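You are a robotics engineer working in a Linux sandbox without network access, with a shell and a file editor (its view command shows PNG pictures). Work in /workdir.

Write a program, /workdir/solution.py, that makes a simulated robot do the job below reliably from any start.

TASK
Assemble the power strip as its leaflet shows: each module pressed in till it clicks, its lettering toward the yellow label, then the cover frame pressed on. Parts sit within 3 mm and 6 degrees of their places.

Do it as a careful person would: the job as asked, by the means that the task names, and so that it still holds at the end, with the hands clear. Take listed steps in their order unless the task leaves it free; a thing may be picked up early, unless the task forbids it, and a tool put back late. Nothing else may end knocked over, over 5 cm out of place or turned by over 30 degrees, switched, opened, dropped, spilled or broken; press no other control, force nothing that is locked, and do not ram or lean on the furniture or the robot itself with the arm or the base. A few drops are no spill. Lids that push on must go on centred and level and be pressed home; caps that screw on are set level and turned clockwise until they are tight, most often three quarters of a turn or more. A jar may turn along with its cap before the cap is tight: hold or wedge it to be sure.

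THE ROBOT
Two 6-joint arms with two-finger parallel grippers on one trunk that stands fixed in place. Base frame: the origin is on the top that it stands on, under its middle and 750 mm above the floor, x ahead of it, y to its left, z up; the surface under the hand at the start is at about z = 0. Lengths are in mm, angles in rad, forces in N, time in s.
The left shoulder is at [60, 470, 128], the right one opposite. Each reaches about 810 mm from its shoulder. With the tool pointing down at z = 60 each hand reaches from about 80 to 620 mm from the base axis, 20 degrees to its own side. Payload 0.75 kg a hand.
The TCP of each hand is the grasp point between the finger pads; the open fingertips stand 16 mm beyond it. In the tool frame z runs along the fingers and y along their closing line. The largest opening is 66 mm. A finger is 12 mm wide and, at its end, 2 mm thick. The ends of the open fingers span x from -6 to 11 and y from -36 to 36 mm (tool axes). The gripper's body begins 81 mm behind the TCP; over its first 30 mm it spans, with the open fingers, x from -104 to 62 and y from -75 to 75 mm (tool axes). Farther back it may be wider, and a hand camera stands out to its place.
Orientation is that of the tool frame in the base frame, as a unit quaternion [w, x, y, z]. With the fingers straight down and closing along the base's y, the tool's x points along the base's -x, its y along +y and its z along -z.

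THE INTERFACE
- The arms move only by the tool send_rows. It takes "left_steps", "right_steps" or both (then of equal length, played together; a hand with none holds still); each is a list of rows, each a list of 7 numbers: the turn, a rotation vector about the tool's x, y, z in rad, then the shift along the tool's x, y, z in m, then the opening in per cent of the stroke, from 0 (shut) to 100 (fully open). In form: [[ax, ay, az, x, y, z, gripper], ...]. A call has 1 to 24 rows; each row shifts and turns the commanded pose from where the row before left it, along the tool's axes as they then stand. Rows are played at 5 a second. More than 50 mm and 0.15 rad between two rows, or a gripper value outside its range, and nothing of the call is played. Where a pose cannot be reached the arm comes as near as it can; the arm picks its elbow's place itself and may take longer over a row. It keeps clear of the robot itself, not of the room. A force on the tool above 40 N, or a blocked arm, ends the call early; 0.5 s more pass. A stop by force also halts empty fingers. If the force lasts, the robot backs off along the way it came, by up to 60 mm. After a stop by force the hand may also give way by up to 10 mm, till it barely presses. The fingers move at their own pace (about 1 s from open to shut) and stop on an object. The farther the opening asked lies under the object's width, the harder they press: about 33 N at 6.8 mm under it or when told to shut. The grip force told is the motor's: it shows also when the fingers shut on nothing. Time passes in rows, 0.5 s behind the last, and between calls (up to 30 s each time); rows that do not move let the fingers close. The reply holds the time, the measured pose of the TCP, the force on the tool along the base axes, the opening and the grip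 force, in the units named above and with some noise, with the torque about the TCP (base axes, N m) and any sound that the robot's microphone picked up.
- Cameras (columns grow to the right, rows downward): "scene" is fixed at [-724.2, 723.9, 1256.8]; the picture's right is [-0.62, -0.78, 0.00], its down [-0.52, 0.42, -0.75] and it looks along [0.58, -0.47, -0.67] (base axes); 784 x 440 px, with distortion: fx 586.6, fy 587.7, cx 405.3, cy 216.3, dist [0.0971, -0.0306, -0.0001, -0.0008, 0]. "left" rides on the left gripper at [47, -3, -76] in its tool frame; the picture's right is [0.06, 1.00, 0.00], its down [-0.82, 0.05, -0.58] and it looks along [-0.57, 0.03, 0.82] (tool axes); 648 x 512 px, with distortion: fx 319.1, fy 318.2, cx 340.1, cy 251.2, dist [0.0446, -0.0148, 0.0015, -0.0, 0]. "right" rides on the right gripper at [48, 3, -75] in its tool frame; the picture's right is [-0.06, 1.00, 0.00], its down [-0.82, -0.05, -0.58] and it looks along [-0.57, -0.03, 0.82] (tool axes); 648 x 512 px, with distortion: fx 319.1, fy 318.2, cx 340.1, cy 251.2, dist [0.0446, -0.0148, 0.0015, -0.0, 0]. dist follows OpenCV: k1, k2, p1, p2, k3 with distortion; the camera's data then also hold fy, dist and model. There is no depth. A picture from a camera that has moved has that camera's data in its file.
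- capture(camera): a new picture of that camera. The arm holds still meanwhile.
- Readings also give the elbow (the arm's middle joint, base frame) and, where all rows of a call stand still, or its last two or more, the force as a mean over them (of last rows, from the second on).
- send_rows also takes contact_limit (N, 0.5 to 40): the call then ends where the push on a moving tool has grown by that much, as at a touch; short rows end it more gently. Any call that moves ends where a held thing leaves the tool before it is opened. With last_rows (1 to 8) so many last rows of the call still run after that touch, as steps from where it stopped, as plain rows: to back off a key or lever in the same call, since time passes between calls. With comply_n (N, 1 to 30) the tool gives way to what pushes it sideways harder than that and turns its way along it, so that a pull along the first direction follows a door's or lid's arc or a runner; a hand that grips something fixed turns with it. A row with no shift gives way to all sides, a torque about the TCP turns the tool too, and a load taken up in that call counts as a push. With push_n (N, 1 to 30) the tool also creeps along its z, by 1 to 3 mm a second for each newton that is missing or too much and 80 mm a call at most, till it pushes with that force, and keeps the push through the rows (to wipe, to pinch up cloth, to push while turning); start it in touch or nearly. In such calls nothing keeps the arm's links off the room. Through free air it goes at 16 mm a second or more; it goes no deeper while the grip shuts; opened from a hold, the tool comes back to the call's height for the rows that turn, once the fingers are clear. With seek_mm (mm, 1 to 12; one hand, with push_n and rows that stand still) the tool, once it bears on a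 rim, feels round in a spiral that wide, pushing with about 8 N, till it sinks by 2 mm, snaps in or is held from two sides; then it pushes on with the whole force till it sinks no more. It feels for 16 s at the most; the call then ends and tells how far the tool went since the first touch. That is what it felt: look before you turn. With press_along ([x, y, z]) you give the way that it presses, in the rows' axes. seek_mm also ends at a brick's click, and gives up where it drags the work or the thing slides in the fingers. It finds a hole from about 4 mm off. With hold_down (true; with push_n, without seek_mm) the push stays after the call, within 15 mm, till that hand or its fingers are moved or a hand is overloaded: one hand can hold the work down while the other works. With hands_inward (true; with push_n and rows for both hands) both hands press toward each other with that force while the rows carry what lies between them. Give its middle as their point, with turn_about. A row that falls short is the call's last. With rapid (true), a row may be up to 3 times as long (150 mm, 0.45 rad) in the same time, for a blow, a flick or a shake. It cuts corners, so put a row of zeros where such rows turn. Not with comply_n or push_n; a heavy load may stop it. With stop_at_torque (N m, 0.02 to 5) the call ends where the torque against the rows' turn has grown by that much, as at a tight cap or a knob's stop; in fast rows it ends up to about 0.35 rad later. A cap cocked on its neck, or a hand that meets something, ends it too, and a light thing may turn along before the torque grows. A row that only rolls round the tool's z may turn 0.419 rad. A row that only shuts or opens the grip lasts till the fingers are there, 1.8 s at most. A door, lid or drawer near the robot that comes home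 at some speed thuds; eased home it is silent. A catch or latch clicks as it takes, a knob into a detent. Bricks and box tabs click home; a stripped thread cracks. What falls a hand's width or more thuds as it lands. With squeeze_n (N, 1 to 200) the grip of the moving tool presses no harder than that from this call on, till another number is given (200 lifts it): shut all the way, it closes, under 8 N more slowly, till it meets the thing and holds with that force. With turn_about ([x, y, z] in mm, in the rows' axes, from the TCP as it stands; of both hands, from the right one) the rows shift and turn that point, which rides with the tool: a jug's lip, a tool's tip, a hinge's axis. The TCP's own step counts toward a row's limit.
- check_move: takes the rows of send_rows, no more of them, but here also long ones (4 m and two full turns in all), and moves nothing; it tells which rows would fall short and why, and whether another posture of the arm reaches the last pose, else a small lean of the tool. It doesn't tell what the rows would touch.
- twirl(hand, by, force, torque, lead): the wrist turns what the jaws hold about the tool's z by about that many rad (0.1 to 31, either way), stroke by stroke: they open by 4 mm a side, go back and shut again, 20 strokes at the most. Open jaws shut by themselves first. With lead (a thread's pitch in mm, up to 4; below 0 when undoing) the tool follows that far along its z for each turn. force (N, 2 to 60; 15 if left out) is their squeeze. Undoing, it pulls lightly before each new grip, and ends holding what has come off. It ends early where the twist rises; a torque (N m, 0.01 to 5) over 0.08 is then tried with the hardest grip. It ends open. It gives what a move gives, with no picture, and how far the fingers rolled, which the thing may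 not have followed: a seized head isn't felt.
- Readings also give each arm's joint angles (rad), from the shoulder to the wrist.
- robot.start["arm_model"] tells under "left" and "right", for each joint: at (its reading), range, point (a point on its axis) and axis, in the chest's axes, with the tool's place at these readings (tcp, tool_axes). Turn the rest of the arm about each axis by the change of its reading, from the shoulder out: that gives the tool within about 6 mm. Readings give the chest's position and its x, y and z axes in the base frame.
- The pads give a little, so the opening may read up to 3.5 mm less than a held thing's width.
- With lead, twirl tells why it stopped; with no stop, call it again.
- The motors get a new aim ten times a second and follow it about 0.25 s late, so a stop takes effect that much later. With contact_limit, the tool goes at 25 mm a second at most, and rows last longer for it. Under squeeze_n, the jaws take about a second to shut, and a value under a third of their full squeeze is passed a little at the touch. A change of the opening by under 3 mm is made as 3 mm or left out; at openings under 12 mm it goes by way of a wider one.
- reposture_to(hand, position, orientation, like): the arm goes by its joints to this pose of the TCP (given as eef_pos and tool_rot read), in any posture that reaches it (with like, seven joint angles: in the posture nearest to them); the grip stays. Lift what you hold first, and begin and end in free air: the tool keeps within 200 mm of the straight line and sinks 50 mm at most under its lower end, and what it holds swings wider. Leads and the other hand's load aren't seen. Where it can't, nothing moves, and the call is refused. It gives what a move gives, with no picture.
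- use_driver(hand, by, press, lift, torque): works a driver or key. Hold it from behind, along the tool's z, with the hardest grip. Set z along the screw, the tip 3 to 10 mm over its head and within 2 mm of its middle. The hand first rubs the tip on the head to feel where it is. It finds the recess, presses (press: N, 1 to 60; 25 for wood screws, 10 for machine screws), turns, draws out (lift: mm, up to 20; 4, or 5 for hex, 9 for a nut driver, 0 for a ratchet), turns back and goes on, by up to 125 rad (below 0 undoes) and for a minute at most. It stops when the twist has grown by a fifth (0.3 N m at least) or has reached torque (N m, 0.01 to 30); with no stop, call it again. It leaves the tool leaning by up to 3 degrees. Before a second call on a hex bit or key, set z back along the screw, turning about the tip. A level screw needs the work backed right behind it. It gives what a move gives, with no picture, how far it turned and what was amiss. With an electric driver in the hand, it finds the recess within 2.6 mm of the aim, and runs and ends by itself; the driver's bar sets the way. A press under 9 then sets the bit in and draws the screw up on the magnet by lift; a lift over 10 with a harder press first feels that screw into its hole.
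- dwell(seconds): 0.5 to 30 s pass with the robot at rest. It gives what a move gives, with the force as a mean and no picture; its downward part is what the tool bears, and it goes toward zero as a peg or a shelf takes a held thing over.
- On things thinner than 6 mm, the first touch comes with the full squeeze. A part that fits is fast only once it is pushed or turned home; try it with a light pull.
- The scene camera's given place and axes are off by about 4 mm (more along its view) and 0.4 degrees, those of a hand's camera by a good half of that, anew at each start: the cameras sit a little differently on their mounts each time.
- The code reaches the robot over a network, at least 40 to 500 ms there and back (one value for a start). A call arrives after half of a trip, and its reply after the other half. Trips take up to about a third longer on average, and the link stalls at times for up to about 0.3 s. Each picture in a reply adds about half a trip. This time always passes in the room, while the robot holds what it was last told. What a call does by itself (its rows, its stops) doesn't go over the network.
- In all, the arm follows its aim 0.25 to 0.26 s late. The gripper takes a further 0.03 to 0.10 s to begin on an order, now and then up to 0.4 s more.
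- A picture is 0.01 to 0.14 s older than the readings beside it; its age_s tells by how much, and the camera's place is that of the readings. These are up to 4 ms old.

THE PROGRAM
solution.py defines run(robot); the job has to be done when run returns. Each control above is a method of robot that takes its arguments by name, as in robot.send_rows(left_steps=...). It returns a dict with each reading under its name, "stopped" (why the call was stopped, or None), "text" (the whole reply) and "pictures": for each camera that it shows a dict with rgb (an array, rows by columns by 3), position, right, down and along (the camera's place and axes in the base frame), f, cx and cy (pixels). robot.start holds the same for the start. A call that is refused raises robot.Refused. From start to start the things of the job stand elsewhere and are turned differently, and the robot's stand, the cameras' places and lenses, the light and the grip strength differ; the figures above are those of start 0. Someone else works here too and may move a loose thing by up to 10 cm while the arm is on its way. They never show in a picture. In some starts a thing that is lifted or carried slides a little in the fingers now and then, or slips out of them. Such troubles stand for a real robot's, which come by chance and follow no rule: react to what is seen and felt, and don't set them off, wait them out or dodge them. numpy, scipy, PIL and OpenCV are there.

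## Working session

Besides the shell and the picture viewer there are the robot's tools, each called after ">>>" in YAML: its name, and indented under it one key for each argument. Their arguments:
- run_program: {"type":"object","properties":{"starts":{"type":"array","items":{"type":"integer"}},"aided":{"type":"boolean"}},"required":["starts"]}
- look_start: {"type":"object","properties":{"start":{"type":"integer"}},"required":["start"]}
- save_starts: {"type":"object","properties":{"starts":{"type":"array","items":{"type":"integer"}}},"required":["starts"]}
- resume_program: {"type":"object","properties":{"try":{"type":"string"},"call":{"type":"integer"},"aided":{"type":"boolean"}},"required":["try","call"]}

Start 0 reads:
time_s: 0.0
left_eef_pos: [287.9, -8.4, 216.0]
left_tool_rot: [-0.003, 0.003, 1.0, 0.007]
left_force: [-0.9, 4.2, -1.0]
left_wrist_torque: [-0.23, -0.11, 0.02]
left_finger_gap: 66.1
left_grip_force: 0.2
left_joint angles: [1.126, 0.853, 0.0, 0.25, 0.0, 2.054, 1.121]
left_elbow: [173.9, 231.0, 280.1]
right_eef_pos: [366.1, -344.2, 269.6]
right_tool_rot: [-0.007, -0.001, 1.0, -0.003]
right_force: [-0.5, 0.2, -1.0]
right_wrist_torque: [0.02, -0.02, 0.0]
right_finger_gap: 66.1
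right_grip_force: 0.0
right_joint angles: [0.393, -0.077, 0.0, 1.522, -0.002, 1.712, 0.389]
right_elbow: [93.0, -456.0, 431.9]
chest position: [0.1, 0.0, 128.0]
chest axes: [[1.0, -0.0002, 0.0], [0.0002, 1.0, 0.0], [0.0, 0.0, 1.0]]
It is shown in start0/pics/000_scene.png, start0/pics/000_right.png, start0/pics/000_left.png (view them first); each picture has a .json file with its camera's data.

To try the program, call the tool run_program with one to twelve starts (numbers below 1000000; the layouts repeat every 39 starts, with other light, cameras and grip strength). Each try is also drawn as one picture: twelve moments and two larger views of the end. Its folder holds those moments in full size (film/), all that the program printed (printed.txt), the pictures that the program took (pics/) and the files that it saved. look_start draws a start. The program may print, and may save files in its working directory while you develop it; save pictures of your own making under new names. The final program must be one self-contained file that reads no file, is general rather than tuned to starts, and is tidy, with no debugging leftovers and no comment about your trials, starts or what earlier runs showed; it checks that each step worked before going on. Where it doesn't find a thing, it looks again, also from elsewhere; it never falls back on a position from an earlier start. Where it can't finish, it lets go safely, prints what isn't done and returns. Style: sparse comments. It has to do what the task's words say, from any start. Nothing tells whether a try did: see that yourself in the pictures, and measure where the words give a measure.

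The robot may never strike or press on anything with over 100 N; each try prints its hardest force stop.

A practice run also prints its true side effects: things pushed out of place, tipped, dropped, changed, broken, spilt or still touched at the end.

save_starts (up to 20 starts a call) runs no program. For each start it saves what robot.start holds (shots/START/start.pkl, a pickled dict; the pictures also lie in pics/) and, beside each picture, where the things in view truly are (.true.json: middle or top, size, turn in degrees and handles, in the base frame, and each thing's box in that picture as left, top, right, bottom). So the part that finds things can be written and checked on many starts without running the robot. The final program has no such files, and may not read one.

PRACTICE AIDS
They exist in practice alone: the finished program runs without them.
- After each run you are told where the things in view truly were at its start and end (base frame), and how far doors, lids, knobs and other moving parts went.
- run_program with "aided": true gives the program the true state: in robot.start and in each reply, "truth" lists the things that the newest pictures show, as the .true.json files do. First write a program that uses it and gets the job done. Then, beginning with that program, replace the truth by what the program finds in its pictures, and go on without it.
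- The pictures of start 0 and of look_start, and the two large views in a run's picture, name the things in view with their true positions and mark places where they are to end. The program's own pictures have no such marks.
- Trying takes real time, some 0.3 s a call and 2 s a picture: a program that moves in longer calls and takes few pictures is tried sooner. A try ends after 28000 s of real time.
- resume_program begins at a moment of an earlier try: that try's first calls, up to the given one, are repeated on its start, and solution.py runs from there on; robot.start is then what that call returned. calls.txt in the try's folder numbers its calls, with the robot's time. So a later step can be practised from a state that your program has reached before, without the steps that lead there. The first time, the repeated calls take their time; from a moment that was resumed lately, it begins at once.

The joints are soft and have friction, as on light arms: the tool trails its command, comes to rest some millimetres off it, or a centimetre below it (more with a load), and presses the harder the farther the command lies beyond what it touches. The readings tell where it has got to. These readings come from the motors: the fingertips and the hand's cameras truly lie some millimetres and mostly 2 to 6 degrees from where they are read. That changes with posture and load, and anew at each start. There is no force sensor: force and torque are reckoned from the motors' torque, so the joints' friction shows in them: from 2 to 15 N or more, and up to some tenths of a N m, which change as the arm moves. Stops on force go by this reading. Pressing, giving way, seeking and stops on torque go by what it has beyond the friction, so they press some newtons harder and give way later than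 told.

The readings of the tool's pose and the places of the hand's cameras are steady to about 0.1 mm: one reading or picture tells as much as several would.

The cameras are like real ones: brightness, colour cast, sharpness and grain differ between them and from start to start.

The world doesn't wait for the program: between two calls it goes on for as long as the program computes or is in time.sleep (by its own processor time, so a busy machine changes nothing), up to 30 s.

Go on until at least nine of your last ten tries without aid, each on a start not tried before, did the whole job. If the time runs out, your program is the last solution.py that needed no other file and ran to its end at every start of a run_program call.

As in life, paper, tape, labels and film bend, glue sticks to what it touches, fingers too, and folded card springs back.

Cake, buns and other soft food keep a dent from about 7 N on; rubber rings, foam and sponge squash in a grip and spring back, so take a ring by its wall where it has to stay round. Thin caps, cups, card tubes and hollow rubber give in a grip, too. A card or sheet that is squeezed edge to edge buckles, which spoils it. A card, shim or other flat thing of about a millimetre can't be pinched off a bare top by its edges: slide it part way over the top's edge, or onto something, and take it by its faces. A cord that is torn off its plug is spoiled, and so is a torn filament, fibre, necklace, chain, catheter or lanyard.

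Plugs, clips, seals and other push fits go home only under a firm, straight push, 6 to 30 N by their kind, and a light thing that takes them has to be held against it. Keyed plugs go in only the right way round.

```bash
cd /workdir; ls -laR . | head -50; cat start0/pics/*.json; nproc; free -g; python3 -c "import cv2, scipy, numpy; print(cv2.__version__, scipy.__version__, numpy.__version__)"; pip list 2>/dev/null
```

```text
.:
total 16
drwxr-xr-x  4 agent agent 4096 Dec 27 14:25 .
drwxr-xr-x 22 root  root  4096 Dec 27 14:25 ..
drwxr-xr-x  2 agent agent 4096 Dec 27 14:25 pics
drwxr-xr-x  3 agent agent 4096 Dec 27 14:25 start0

./pics:
total 8
drwxr-xr-x 2 agent agent 4096 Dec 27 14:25 .
drwxr-xr-x 4 agent agent 4096 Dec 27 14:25 ..

./start0:
total 12
drwxr-xr-x 3 agent agent 4096 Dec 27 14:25 .
drwxr-xr-x 4 agent agent 4096 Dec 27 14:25 ..
drwxr-xr-x 2 agent agent 4096 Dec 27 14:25 pics

./start0/pics:
total 1336
drwxr-xr-x 2 agent agent   4096 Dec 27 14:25 .
drwxr-xr-x 3 agent agent   4096 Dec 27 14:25 ..
-rw-r--r-- 1 agent agent    270 Jan  1  1970 000_left.json
-rw-r--r-- 1 agent agent 485992 Jan  1  1970 000_left.png
-rw-r--r-- 1 agent agent    274 Jan  1  1970 000_right.json
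-rw-r--r-- 1 agent agent 369472 Jan  1  1970 000_right.png
-rw-r--r-- 1 agent agent    278 Jan  1  1970 000_scene.json
-rw-r--r-- 1 agent agent 485102 Jan  1  1970 000_scene.png
{"position": [241.9, -13.3, 291.5], "right": [-0.0554, 0.9983, 0.0163], "down": [0.8205, 0.0362, 0.5705], "along": [0.569, 0.0449, -0.8211], "f": 319.1, "cx": 340.1, "cy": 251.2, "fy": 318.2, "dist": [0.0446, -0.0148, 0.0015, -0.0, 0], "model": "radial", "age_s": 0.047}{"position": [319.3, -340.3, 345.5], "right": [0.0567, 0.9984, -0.0069], "down": [0.8245, -0.0429, 0.5644], "along": [0.5632, -0.0377, -0.8255], "f": 319.1, "cx": 340.1, "cy": 251.2, "fy": 318.2, "dist": [0.0446, -0.0148, 0.0015, -0.0, 0], "model": "radial", "age_s": 0.045}{"position": [-724.2, 723.9, 1256.8], "right": [-0.6245, -0.7811, 0.0], "down": [-0.5204, 0.4161, -0.7457], "along": [0.5824, -0.4657, -0.6663], "f": 586.6, "cx": 405.3, "cy": 216.3, "fy": 587.7, "dist": [0.0971, -0.0306, -0.0001, -0.0008, 0], "model": "radial", "age_s": 0.041}2
               total        used        free      shared  buff/cache   available
Mem:               3           0           3           0           0           3
Swap:              0           0           0
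4.12.0 1.16.1 2.3.5
```

View /workdir/start0/pics/000_scene.png

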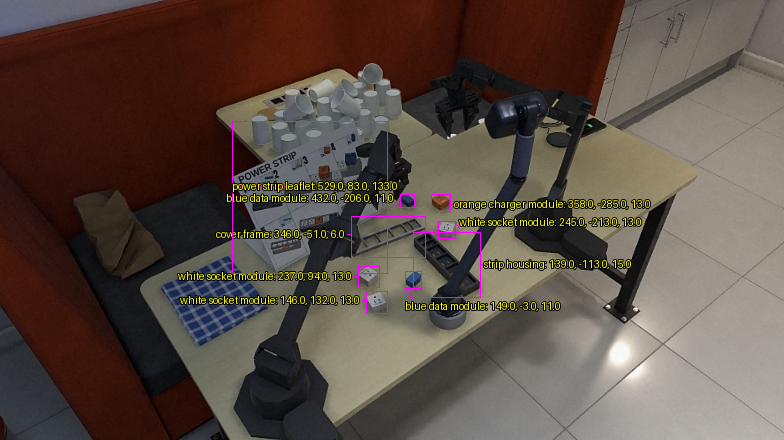

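View /workdir/start0/pics/000_right.png

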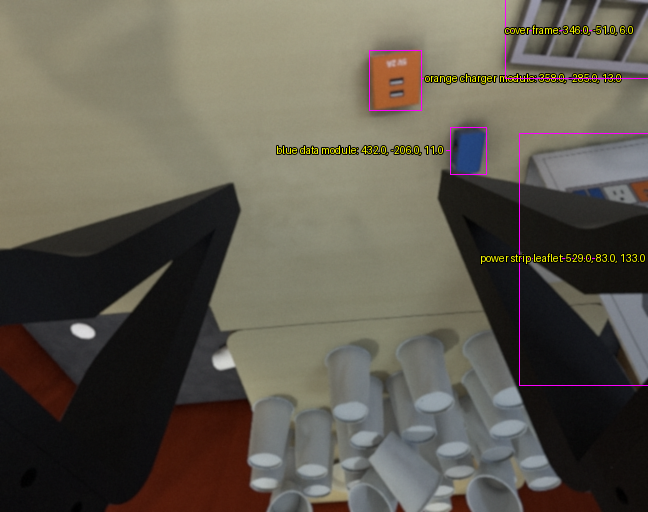

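View /workdir/start0/pics/000_left.png

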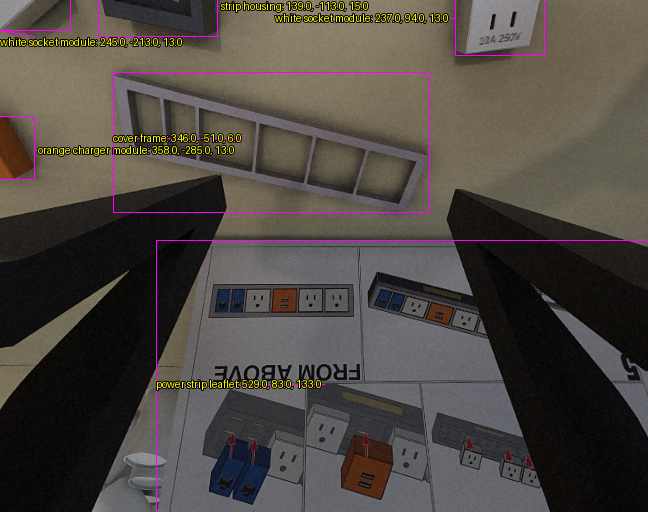

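>>> save_starts:
  starts: [0,1,2,3,4,5,6,7,8,9,10,11,12,13,14,15,16,17,18,19]

```text
shots/0: start.pkl, pics/000_scene.true.json, pics/000_right.true.json, pics/000_left.true.json
shots/1: start.pkl, pics/000_scene.true.json, pics/000_right.true.json, pics/000_left.true.json
shots/2: start.pkl, pics/000_scene.true.json, pics/000_right.true.json, pics/000_left.true.json
shots/3: start.pkl, pics/000_scene.true.json, pics/000_right.true.json, pics/000_left.true.json
shots/4: start.pkl, pics/000_scene.true.json, pics/000_right.true.json, pics/000_left.true.json
shots/5: start.pkl, pics/000_scene.true.json, pics/000_right.true.json, pics/000_left.true.json
shots/6: start.pkl, pics/000_scene.true.json, pics/000_right.true.json, pics/000_left.true.json
shots/7: start.pkl, pics/000_scene.true.json, pics/000_right.true.json, pics/000_left.true.json
shots/8: start.pkl, pics/000_scene.true.json, pics/000_right.true.json, pics/000_left.true.json
shots/9: start.pkl, pics/000_scene.true.json, pics/000_right.true.json, pics/000_left.true.json
shots/10: start.pkl, pics/000_scene.true.json, pics/000_right.true.json, pics/000_left.true.json
shots/11: start.pkl, pics/000_scene.true.json, pics/000_right.true.json, pics/000_left.true.json
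shots/12: start.pkl, pics/000_scene.true.json, pics/000_right.true.json, pics/000_left.true.json
shots/13: start.pkl, pics/000_scene.true.json, pics/000_right.true.json, pics/000_left.true.json
shots/14: start.pkl, pics/000_scene.true.json, pics/000_right.true.json, pics/000_left.true.json
shots/15: start.pkl, pics/000_scene.true.json, pics/000_right.true.json, pics/000_left.true.json
shots/16: start.pkl, pics/000_scene.true.json, pics/000_right.true.json, pics/000_left.true.json
shots/17: start.pkl, pics/000_scene.true.json, pics/000_right.true.json, pics/000_left.true.json
shots/18: start.pkl, pics/000_scene.true.json, pics/000_right.true.json, pics/000_left.true.json
shots/19: start.pkl, pics/000_scene.true.json, pics/000_right.true.json, pics/000_left.true.json
```

>>> look_start:
  start: 1

```text
time_s: 0.0
left_eef_pos: [344.8, 71.4, 215.7]
left_tool_rot: [-0.005, 0.003, 1.0, 0.007]
left_force: [0.1, 0.1, 0.2]
left_wrist_torque: [-0.02, -0.02, -0.02]
left_finger_gap: 66.0
left_grip_force: 0.0
left_joint angles: [0.951, 0.511, 0.0, 0.876, 0.0, 1.772, 0.946]
left_elbow: [176.0, 307.9, 360.9]
right_eef_pos: [319.4, -149.7, 238.3]
right_tool_rot: [-0.004, -0.002, 1.0, -0.006]
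right_force: [-0.8, 0.0, 0.2]
right_wrist_torque: [-0.01, -0.01, -0.01]
right_finger_gap: 66.0
right_grip_force: 0.0
right_joint angles: [0.892, 0.194, 0.0, 1.286, -0.002, 1.676, 0.887]
right_elbow: [133.0, -380.0, 411.0]
chest position: [-0.0, 0.2, 127.9]
chest axes: [[1.0, -0.0002, 0.0], [0.0002, 1.0, 0.0], [0.0, 0.0, 1.0]]
pictures: runs/002_start1/pics/000_scene.png, runs/002_start1/pics/000_right.png, runs/002_start1/pics/000_left.png
```

>>> save_starts:
  starts: [20,21,22,23,24,25,26,27,28,29,30,31,32,33,34,35,36,37,38,39]

```text
shots/20: start.pkl, pics/000_scene.true.json, pics/000_right.true.json, pics/000_left.true.json
shots/21: start.pkl, pics/000_scene.true.json, pics/000_right.true.json, pics/000_left.true.json
shots/22: start.pkl, pics/000_scene.true.json, pics/000_right.true.json, pics/000_left.true.json
shots/23: start.pkl, pics/000_scene.true.json, pics/000_right.true.json, pics/000_left.true.json
shots/24: start.pkl, pics/000_scene.true.json, pics/000_right.true.json, pics/000_left.true.json
shots/25: start.pkl, pics/000_scene.true.json, pics/000_right.true.json, pics/000_left.true.json
shots/26: start.pkl, pics/000_scene.true.json, pics/000_right.true.json, pics/000_left.true.json
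shots/27: start.pkl, pics/000_scene.true.json, pics/000_right.true.json, pics/000_left.true.json
shots/28: start.pkl, pics/000_scene.true.json, pics/000_right.true.json, pics/000_left.true.json
shots/29: start.pkl, pics/000_scene.true.json, pics/000_right.true.json, pics/000_left.true.json
shots/30: start.pkl, pics/000_scene.true.json, pics/000_right.true.json, pics/000_left.true.json
shots/31: start.pkl, pics/000_scene.true.json, pics/000_right.true.json, pics/000_left.true.json
shots/32: start.pkl, pics/000_scene.true.json, pics/000_right.true.json, pics/000_left.true.json
shots/33: start.pkl, pics/000_scene.true.json, pics/000_right.true.json, pics/000_left.true.json
shots/34: start.pkl, pics/000_scene.true.json, pics/000_right.true.json, pics/000_left.true.json
shots/35: start.pkl, pics/000_scene.true.json, pics/000_right.true.json, pics/000_left.true.json
shots/36: start.pkl, pics/000_scene.true.json, pics/000_right.true.json, pics/000_left.true.json
shots/37: start.pkl, pics/000_scene.true.json, pics/000_right.true.json, pics/000_left.true.json
shots/38: start.pkl, pics/000_scene.true.json, pics/000_right.true.json, pics/000_left.true.json
shots/39: start.pkl, pics/000_scene.true.json, pics/000_right.true.json, pics/000_left.true.json
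```

```bash
cd /workdir; ls -R shots/0; cat shots/0/pics/000_scene.true.json; echo; python3 -c "
import pickle
d=pickle.load(open('shots/0/start.pkl','rb'))
for k,v in d.items():
    if k=='pictures':
        for c,p in v.items():
            print(c,{a:(b if a!='rgb' else b.shape) for a,b in p.items()})
    else: print(k,repr(v))
"
```

```text
shots/0:
pics
start.pkl

shots/0/pics:
000_left.json
000_left.png
000_left.true.json
000_right.json
000_right.png
000_right.true.json
000_scene.json
000_scene.png
000_scene.true.json
{"time_s": 0.0, "things": [{"name": "strip housing", "centre": [139.0, -113.0, 15.0], "size": [248.0, 58.0, 30.0], "yaw": -5.0, "tilt": 0, "foot_top_z": [0.0, 30.0], "box": [413, 232, 480, 297]}, {"name": "white socket module", "centre": [237.0, 94.0, 13.0], "size": [42.0, 42.0, 26.0], "yaw": 100.0, "tilt": 0, "foot_top_z": [0.0, 26.0], "box": [358, 266, 379, 287]}, {"name": "white socket module", "centre": [245.0, -213.0, 13.0], "size": [42.0, 42.0, 26.0], "yaw": -148.0, "tilt": 0, "foot_top_z": [0.0, 26.0], "box": [438, 221, 455, 238]}, {"name": "orange charger module", "centre": [358.0, -285.0, 13.0], "size": [42.0, 42.0, 26.0], "yaw": -88.0, "tilt": 0, "foot_top_z": [0.0, 26.0], "box": [431, 194, 450, 211]}, {"name": "white socket module", "centre": [146.0, 132.0, 13.0], "size": [42.0, 42.0, 26.0], "yaw": -102.0, "tilt": 0, "foot_top_z": [0.0, 26.0], "box": [366, 291, 387, 313]}, {"name": "blue data module", "centre": [432.0, -206.0, 11.0], "size": [21.0, 42.0, 26.0], "yaw": 90.0, "tilt": 90, "foot_top_z": [0.0, 21.0], "box": [400, 194, 414, 207]}, {"name": "blue data module", "centre": [149.0, -3.0, 11.0], "size": [21.0, 42.0, 26.0], "yaw": 10.0, "tilt": 90, "foot_top_z": [0.0, 21.0], "box": [405, 271, 421, 288]}, {"name": "cover frame", "centre":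 [346.0, -51.0, 6.0], "size": [248.0, 58.0, 12.0], "yaw": -99.0, "tilt": 0, "foot_top_z": [0.0, 12.0], "box": [351, 216, 425, 257]}, {"name": "power strip leaflet", "centre": [529.0, 83.0, 133.0], "size": [420.0, 193.0, 265.0], "yaw": -86.0, "tilt": 0, "foot_top_z": [0.0, 265.0], "box": [232, 121, 387, 273]}]}
stopped None
text 'time_s: 0.0\nleft_eef_pos: [287.9, -8.4, 216.0]\nleft_tool_rot: [-0.003, 0.003, 1.0, 0.007]\nleft_force: [-0.9, 4.2, -1.0]\nleft_wrist_torque: [-0.23, -0.11, 0.02]\nleft_finger_gap: 66.1\nleft_grip_force: 0.2\nleft_joint angles: [1.126, 0.853, 0.0, 0.25, 0.0, 2.054, 1.121]\nleft_elbow: [173.9, 231.0, 280.1]\nright_eef_pos: [366.1, -344.2, 269.6]\nright_tool_rot: [-0.007, -0.001, 1.0, -0.003]\nright_force: [-0.5, 0.2, -1.0]\nright_wrist_torque: [0.02, -0.02, 0.0]\nright_finger_gap: 66.1\nright_grip_force: 0.0\nright_joint angles: [0.393, -0.077, 0.0, 1.522, -0.002, 1.712, 0.389]\nright_elbow: [93.0, -456.0, 431.9]\nchest position: [0.1, 0.0, 128.0]\nchest axes: [[1.0, -0.0002, 0.0], [0.0002, 1.0, 0.0], [0.0, 0.0, 1.0]]'
time_s 0.0
left_eef_pos [287.9, -8.4, 216.0]
left_tool_rot [-0.003, 0.003, 1.0, 0.007]
left_force [-0.9, 4.2, -1.0]
left_wrist_torque [-0.23, -0.11, 0.02]
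left_finger_gap 66.1
left_grip_force 0.2
left_joint angles [1.126, 0.853, 0.0, 0.25, 0.0, 2.054, 1.121]
left_elbow [173.9, 231.0, 280.1]
right_eef_pos [366.1, -344.2, 269.6]
right_tool_rot [-0.007, -0.001, 1.0, -0.003]
right_force [-0.5, 0.2, -1.0]
right_wrist_torque [0.02, -0.02, 0.0]
right_finger_gap 66.1
right_grip_force 0.0
right_joint angles [0.393, -0.077, 0.0, 1.522, -0.002, 1.712, 0.389]
right_elbow [93.0, -456.0, 431.9]
chest position [0.1, 0.0, 128.0]
chest axes [[1.0, -0.0002, 0.0], [0.0002, 1.0, 0.0], [0.0, 0.0, 1.0]]
scene {'position': array([-724.2,  723.9, 1256.8]), 'right': array([-0.6245, -0.7811,  0.    ]), 'down': array([-0.5204,  0.4161, -0.7457]), 'along': array([ 0.5824, -0.4657, -0.6663]), 'f': 586.6, 'cx': 405.3, 'cy': 216.3, 'fy': 587.7, 'dist': array([ 0.0971, -0.0306, -0.0001, -0.0008,  0.    ]), 'model': 'radial', 'age_s': 0.041, 'rgb': (440, 784, 3)}
right {'position': array([ 319.3, -340.3,  345.5]), 'right': array([ 0.0567,  0.9984, -0.0069]), 'down': array([ 0.8245, -0.0429,  0.5644]), 'along': array([ 0.5632, -0.0377, -0.8255]), 'f': 319.1, 'cx': 340.1, 'cy': 251.2, 'fy': 318.2, 'dist': array([ 0.0446, -0.0148,  0.0015, -0.    ,  0.    ]), 'model': 'radial', 'age_s': 0.045, 'rgb': (512, 648, 3)}
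left {'position': array([241.9, -13.3, 291.5]), 'right': array([-0.0554,  0.9983,  0.0163]), 'down': array([0.8205, 0.0362, 0.5705]), 'along': array([ 0.569 ,  0.0449, -0.8211]), 'f': 319.1, 'cx': 340.1, 'cy': 251.2, 'fy': 318.2, 'dist': array([ 0.0446, -0.0148,  0.0015, -0.    ,  0.    ]), 'model': 'radial', 'age_s': 0.047, 'rgb': (512, 648, 3)}
arm_model {'left': {'at': [1.12626, 0.85329, 0.0, 0.24993, 0.00017, 2.05425, 1.12068], 'range': [[-3.05433, 3.05433], [-1.81514, 1.22173], [0.0, 0.0], [0.03491, 3.10669], [-3.05433, 3.05433], [-1.8326, 2.19911], [-3.05433, 3.05433]], 'point': [[60.0, 470.0, -48.0], [60.0, 470.0, 0.0], [60.0, 470.0, 0.0], [174.0, 230.6, 152.4], [250.8, 69.4, 242.5], [289.2, -11.2, 287.6], [288.5, -9.7, 182.9]], 'axis': [[0.0, 0.0, -1.0], [0.9028, 0.43, 0.0], [0.0, 0.0, 0.0], [0.9028, 0.43, 0.0], [-0.3839, 0.8059, -0.4507], [0.9029, 0.4299, -0.0002], [0.007, -0.0143, 0.9999]], 'slides': [False, False, False, False, False, False, False], 'tcp': [287.9, -8.4, 87.9], 'tool_axes': [[-1.0, 0.0049, 0.0063], [0.0049, 0.9999, 0.0142], [-0.0062, 0.0142, -0.9999]]}, 'right': {'at': [0.39183, -0.07697, 0.0, 1.52245, -0.00175, 1.71199, 0.38851], 'range': [[-3.05433, 3.05433], [-1.81514, 1.22173], [0.0, 0.0], [0.03491, 3.10669], [-3.05433, 3.05433], [-1.8326, 2.19911], [-3.05433, 3.05433]], 'point': [[60.0, -470.0, -48.0], [60.0, -470.0, 0.0], [60.0, -470.0, 0.0], [93.5, -456.1, 303.7], [276.9, -380.3, 328.7], [368.6, -342.4, 341.2], [367.2, -343.3, 236.5]], 'axis': [[0.0, 0.0, 1.0], [-0.382, 0.9242, 0.0], [0.0, 0.0, 0.0], [-0.382, 0.9242, 0.0], [0.9169, 0.379, 0.125], [-0.3817, 0.9243, -0.0018], [-0.0139, -0.0077, -0.9999]], 'slides': [False, False, False, False, False, False, False], 'tcp': [365.9, -344.0, 141.5], 'tool_axes': [[-0.9999, -0.0023, 0.0131], [-0.0024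, 1.0, -0.0076], [-0.0131, -0.0077, -0.9999]]}}
```

View /workdir/runs/002_start1/pics/000_scene.png

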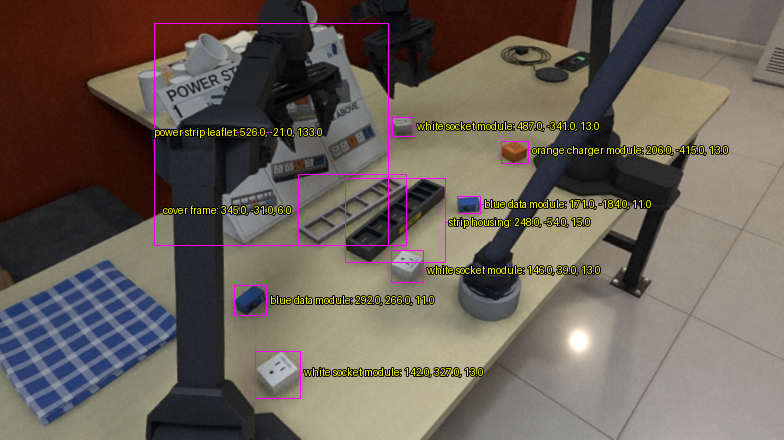

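View /workdir/runs/002_start1/pics/000_left.png

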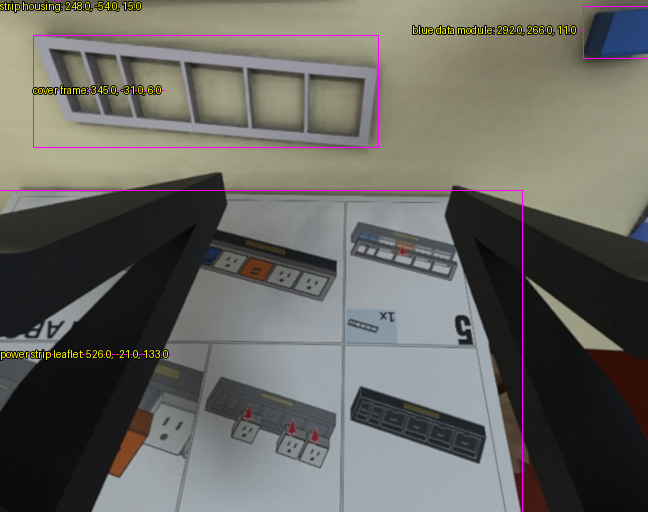

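```bash
cd /workdir; cat > tab.py <<'E'
import json,pickle
import numpy as np
for s in range(40):
    T={}
    for c in ['scene','left','right']:
        for t in json.load(open(f'shots/{s}/pics/000_{c}.true.json'))['things']:
            T[(t['name'],tuple(t['centre']))]=t
    d=pickle.load(open(f'shots/{s}/start.pkl','rb'))
    p=d['pictures']['scene']
    print(s,'cam',p['position'],p['f'],'L',d['left_eef_pos'],'R',d['right_eef_pos'],d['chest position'], d['arm_model']['left']['point'][1], d['arm_model']['right']['point'][1])
    for t in T.values():
        print('    ',t['name'],t['centre'],t['size'],t['yaw'],t['tilt'], {k:v for k,v in t.items() if k not in('name','centre','size','yaw','tilt','foot_top_z','box')})
E
python3 tab.py | head -230
```

```text
0 cam [-724.2  723.9 1256.8] 586.6 L [287.9, -8.4, 216.0] R [366.1, -344.2, 269.6] [0.1, 0.0, 128.0] [60.0, 470.0, 0.0] [60.0, -470.0, 0.0]
     strip housing [139.0, -113.0, 15.0] [248.0, 58.0, 30.0] -5.0 0 {}
     white socket module [237.0, 94.0, 13.0] [42.0, 42.0, 26.0] 100.0 0 {}
     white socket module [245.0, -213.0, 13.0] [42.0, 42.0, 26.0] -148.0 0 {}
     orange charger module [358.0, -285.0, 13.0] [42.0, 42.0, 26.0] -88.0 0 {}
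     white socket module [146.0, 132.0, 13.0] [42.0, 42.0, 26.0] -102.0 0 {}
     blue data module [432.0, -206.0, 11.0] [21.0, 42.0, 26.0] 90.0 90 {}
     blue data module [149.0, -3.0, 11.0] [21.0, 42.0, 26.0] 10.0 90 {}
     cover frame [346.0, -51.0, 6.0] [248.0, 58.0, 12.0] -99.0 0 {}
     power strip leaflet [529.0, 83.0, 133.0] [420.0, 193.0, 265.0] -86.0 0 {}
1 cam [-297.2  559.9  669.6] 531.0 L [344.8, 71.4, 215.7] R [319.4, -149.7, 238.3] [-0.0, 0.2, 127.9] [60.0, 470.0, 0.0] [60.0, -470.0, 0.0]
     strip housing [248.0, -54.0, 15.0] [248.0, 58.0, 30.0] -86.0 0 {}
     white socket module [142.0, 327.0, 13.0] [42.0, 42.0, 26.0] -6.0 0 {}
     white socket module [487.0, -341.0, 13.0] [42.0, 42.0, 26.0] 144.0 0 {}
     orange charger module [206.0, -415.0, 13.0] [42.0, 42.0, 26.0] 167.0 0 {}
     white socket module [146.0, 39.0, 13.0] [42.0, 42.0, 26.0] -80.0 0 {}
     blue data module [171.0, -184.0, 11.0] [21.0, 42.0, 26.0] -42.0 90 {}
     blue data module [292.0, 266.0, 11.0] [21.0, 42.0, 26.0] 6.0 90 {}
     cover frame [345.0, -31.0, 6.0] [248.0, 58.0, 12.0] -92.0 0 {}
     power strip leaflet [526.0, -21.0, 133.0] [420.0, 193.0, 265.0] -88.0 0 {}
2 cam [-361.6 -661.3  655.6] 586.6 L [302.0, 183.1, 259.9] R [339.1, -96.8, 217.0] [-0.1, 0.2, 128.2] [60.0, 470.0, 0.0] [60.0, -470.0, 0.0]
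     strip housing [108.0, -3.0, 15.0] [248.0, 58.0, 30.0] 82.0 0 {}
     white socket module [198.0, -34.0, 13.0] [42.0, 42.0, 26.0] 97.0 0 {}
     white socket module [274.0, -119.0, 13.0] [42.0, 42.0, 26.0] 146.0 0 {}
     orange charger module [445.0, -364.0, 13.0] [42.0, 42.0, 26.0] 29.0 0 {}
     white socket module [198.0, 172.0, 13.0] [42.0, 42.0, 26.0] 109.0 0 {}
     blue data module [132.0, -337.0, 11.0] [21.0, 42.0, 26.0] -175.0 90 {}
     blue data module [240.0, 104.0, 11.0] [21.0, 42.0, 26.0] -106.0 90 {}
     cover frame [377.0, -24.0, 6.0] [248.0, 58.0, 12.0] -94.0 0 {}
     power strip leaflet [529.0, 100.0, 133.0] [420.0, 193.0, 265.0] -90.0 0 {}Traceback (most recent call last):
  File "/workdir/tab.py", line 12, in <module>
    print('    ',t['name'],t['centre'],t['size'],t['yaw'],t['tilt'], {k:v for k,v in t.items() if k not in('name','centre','size','yaw','tilt','foot_top_z','box')})
                                       ~^^^^^^^^
KeyError: 'size'
```

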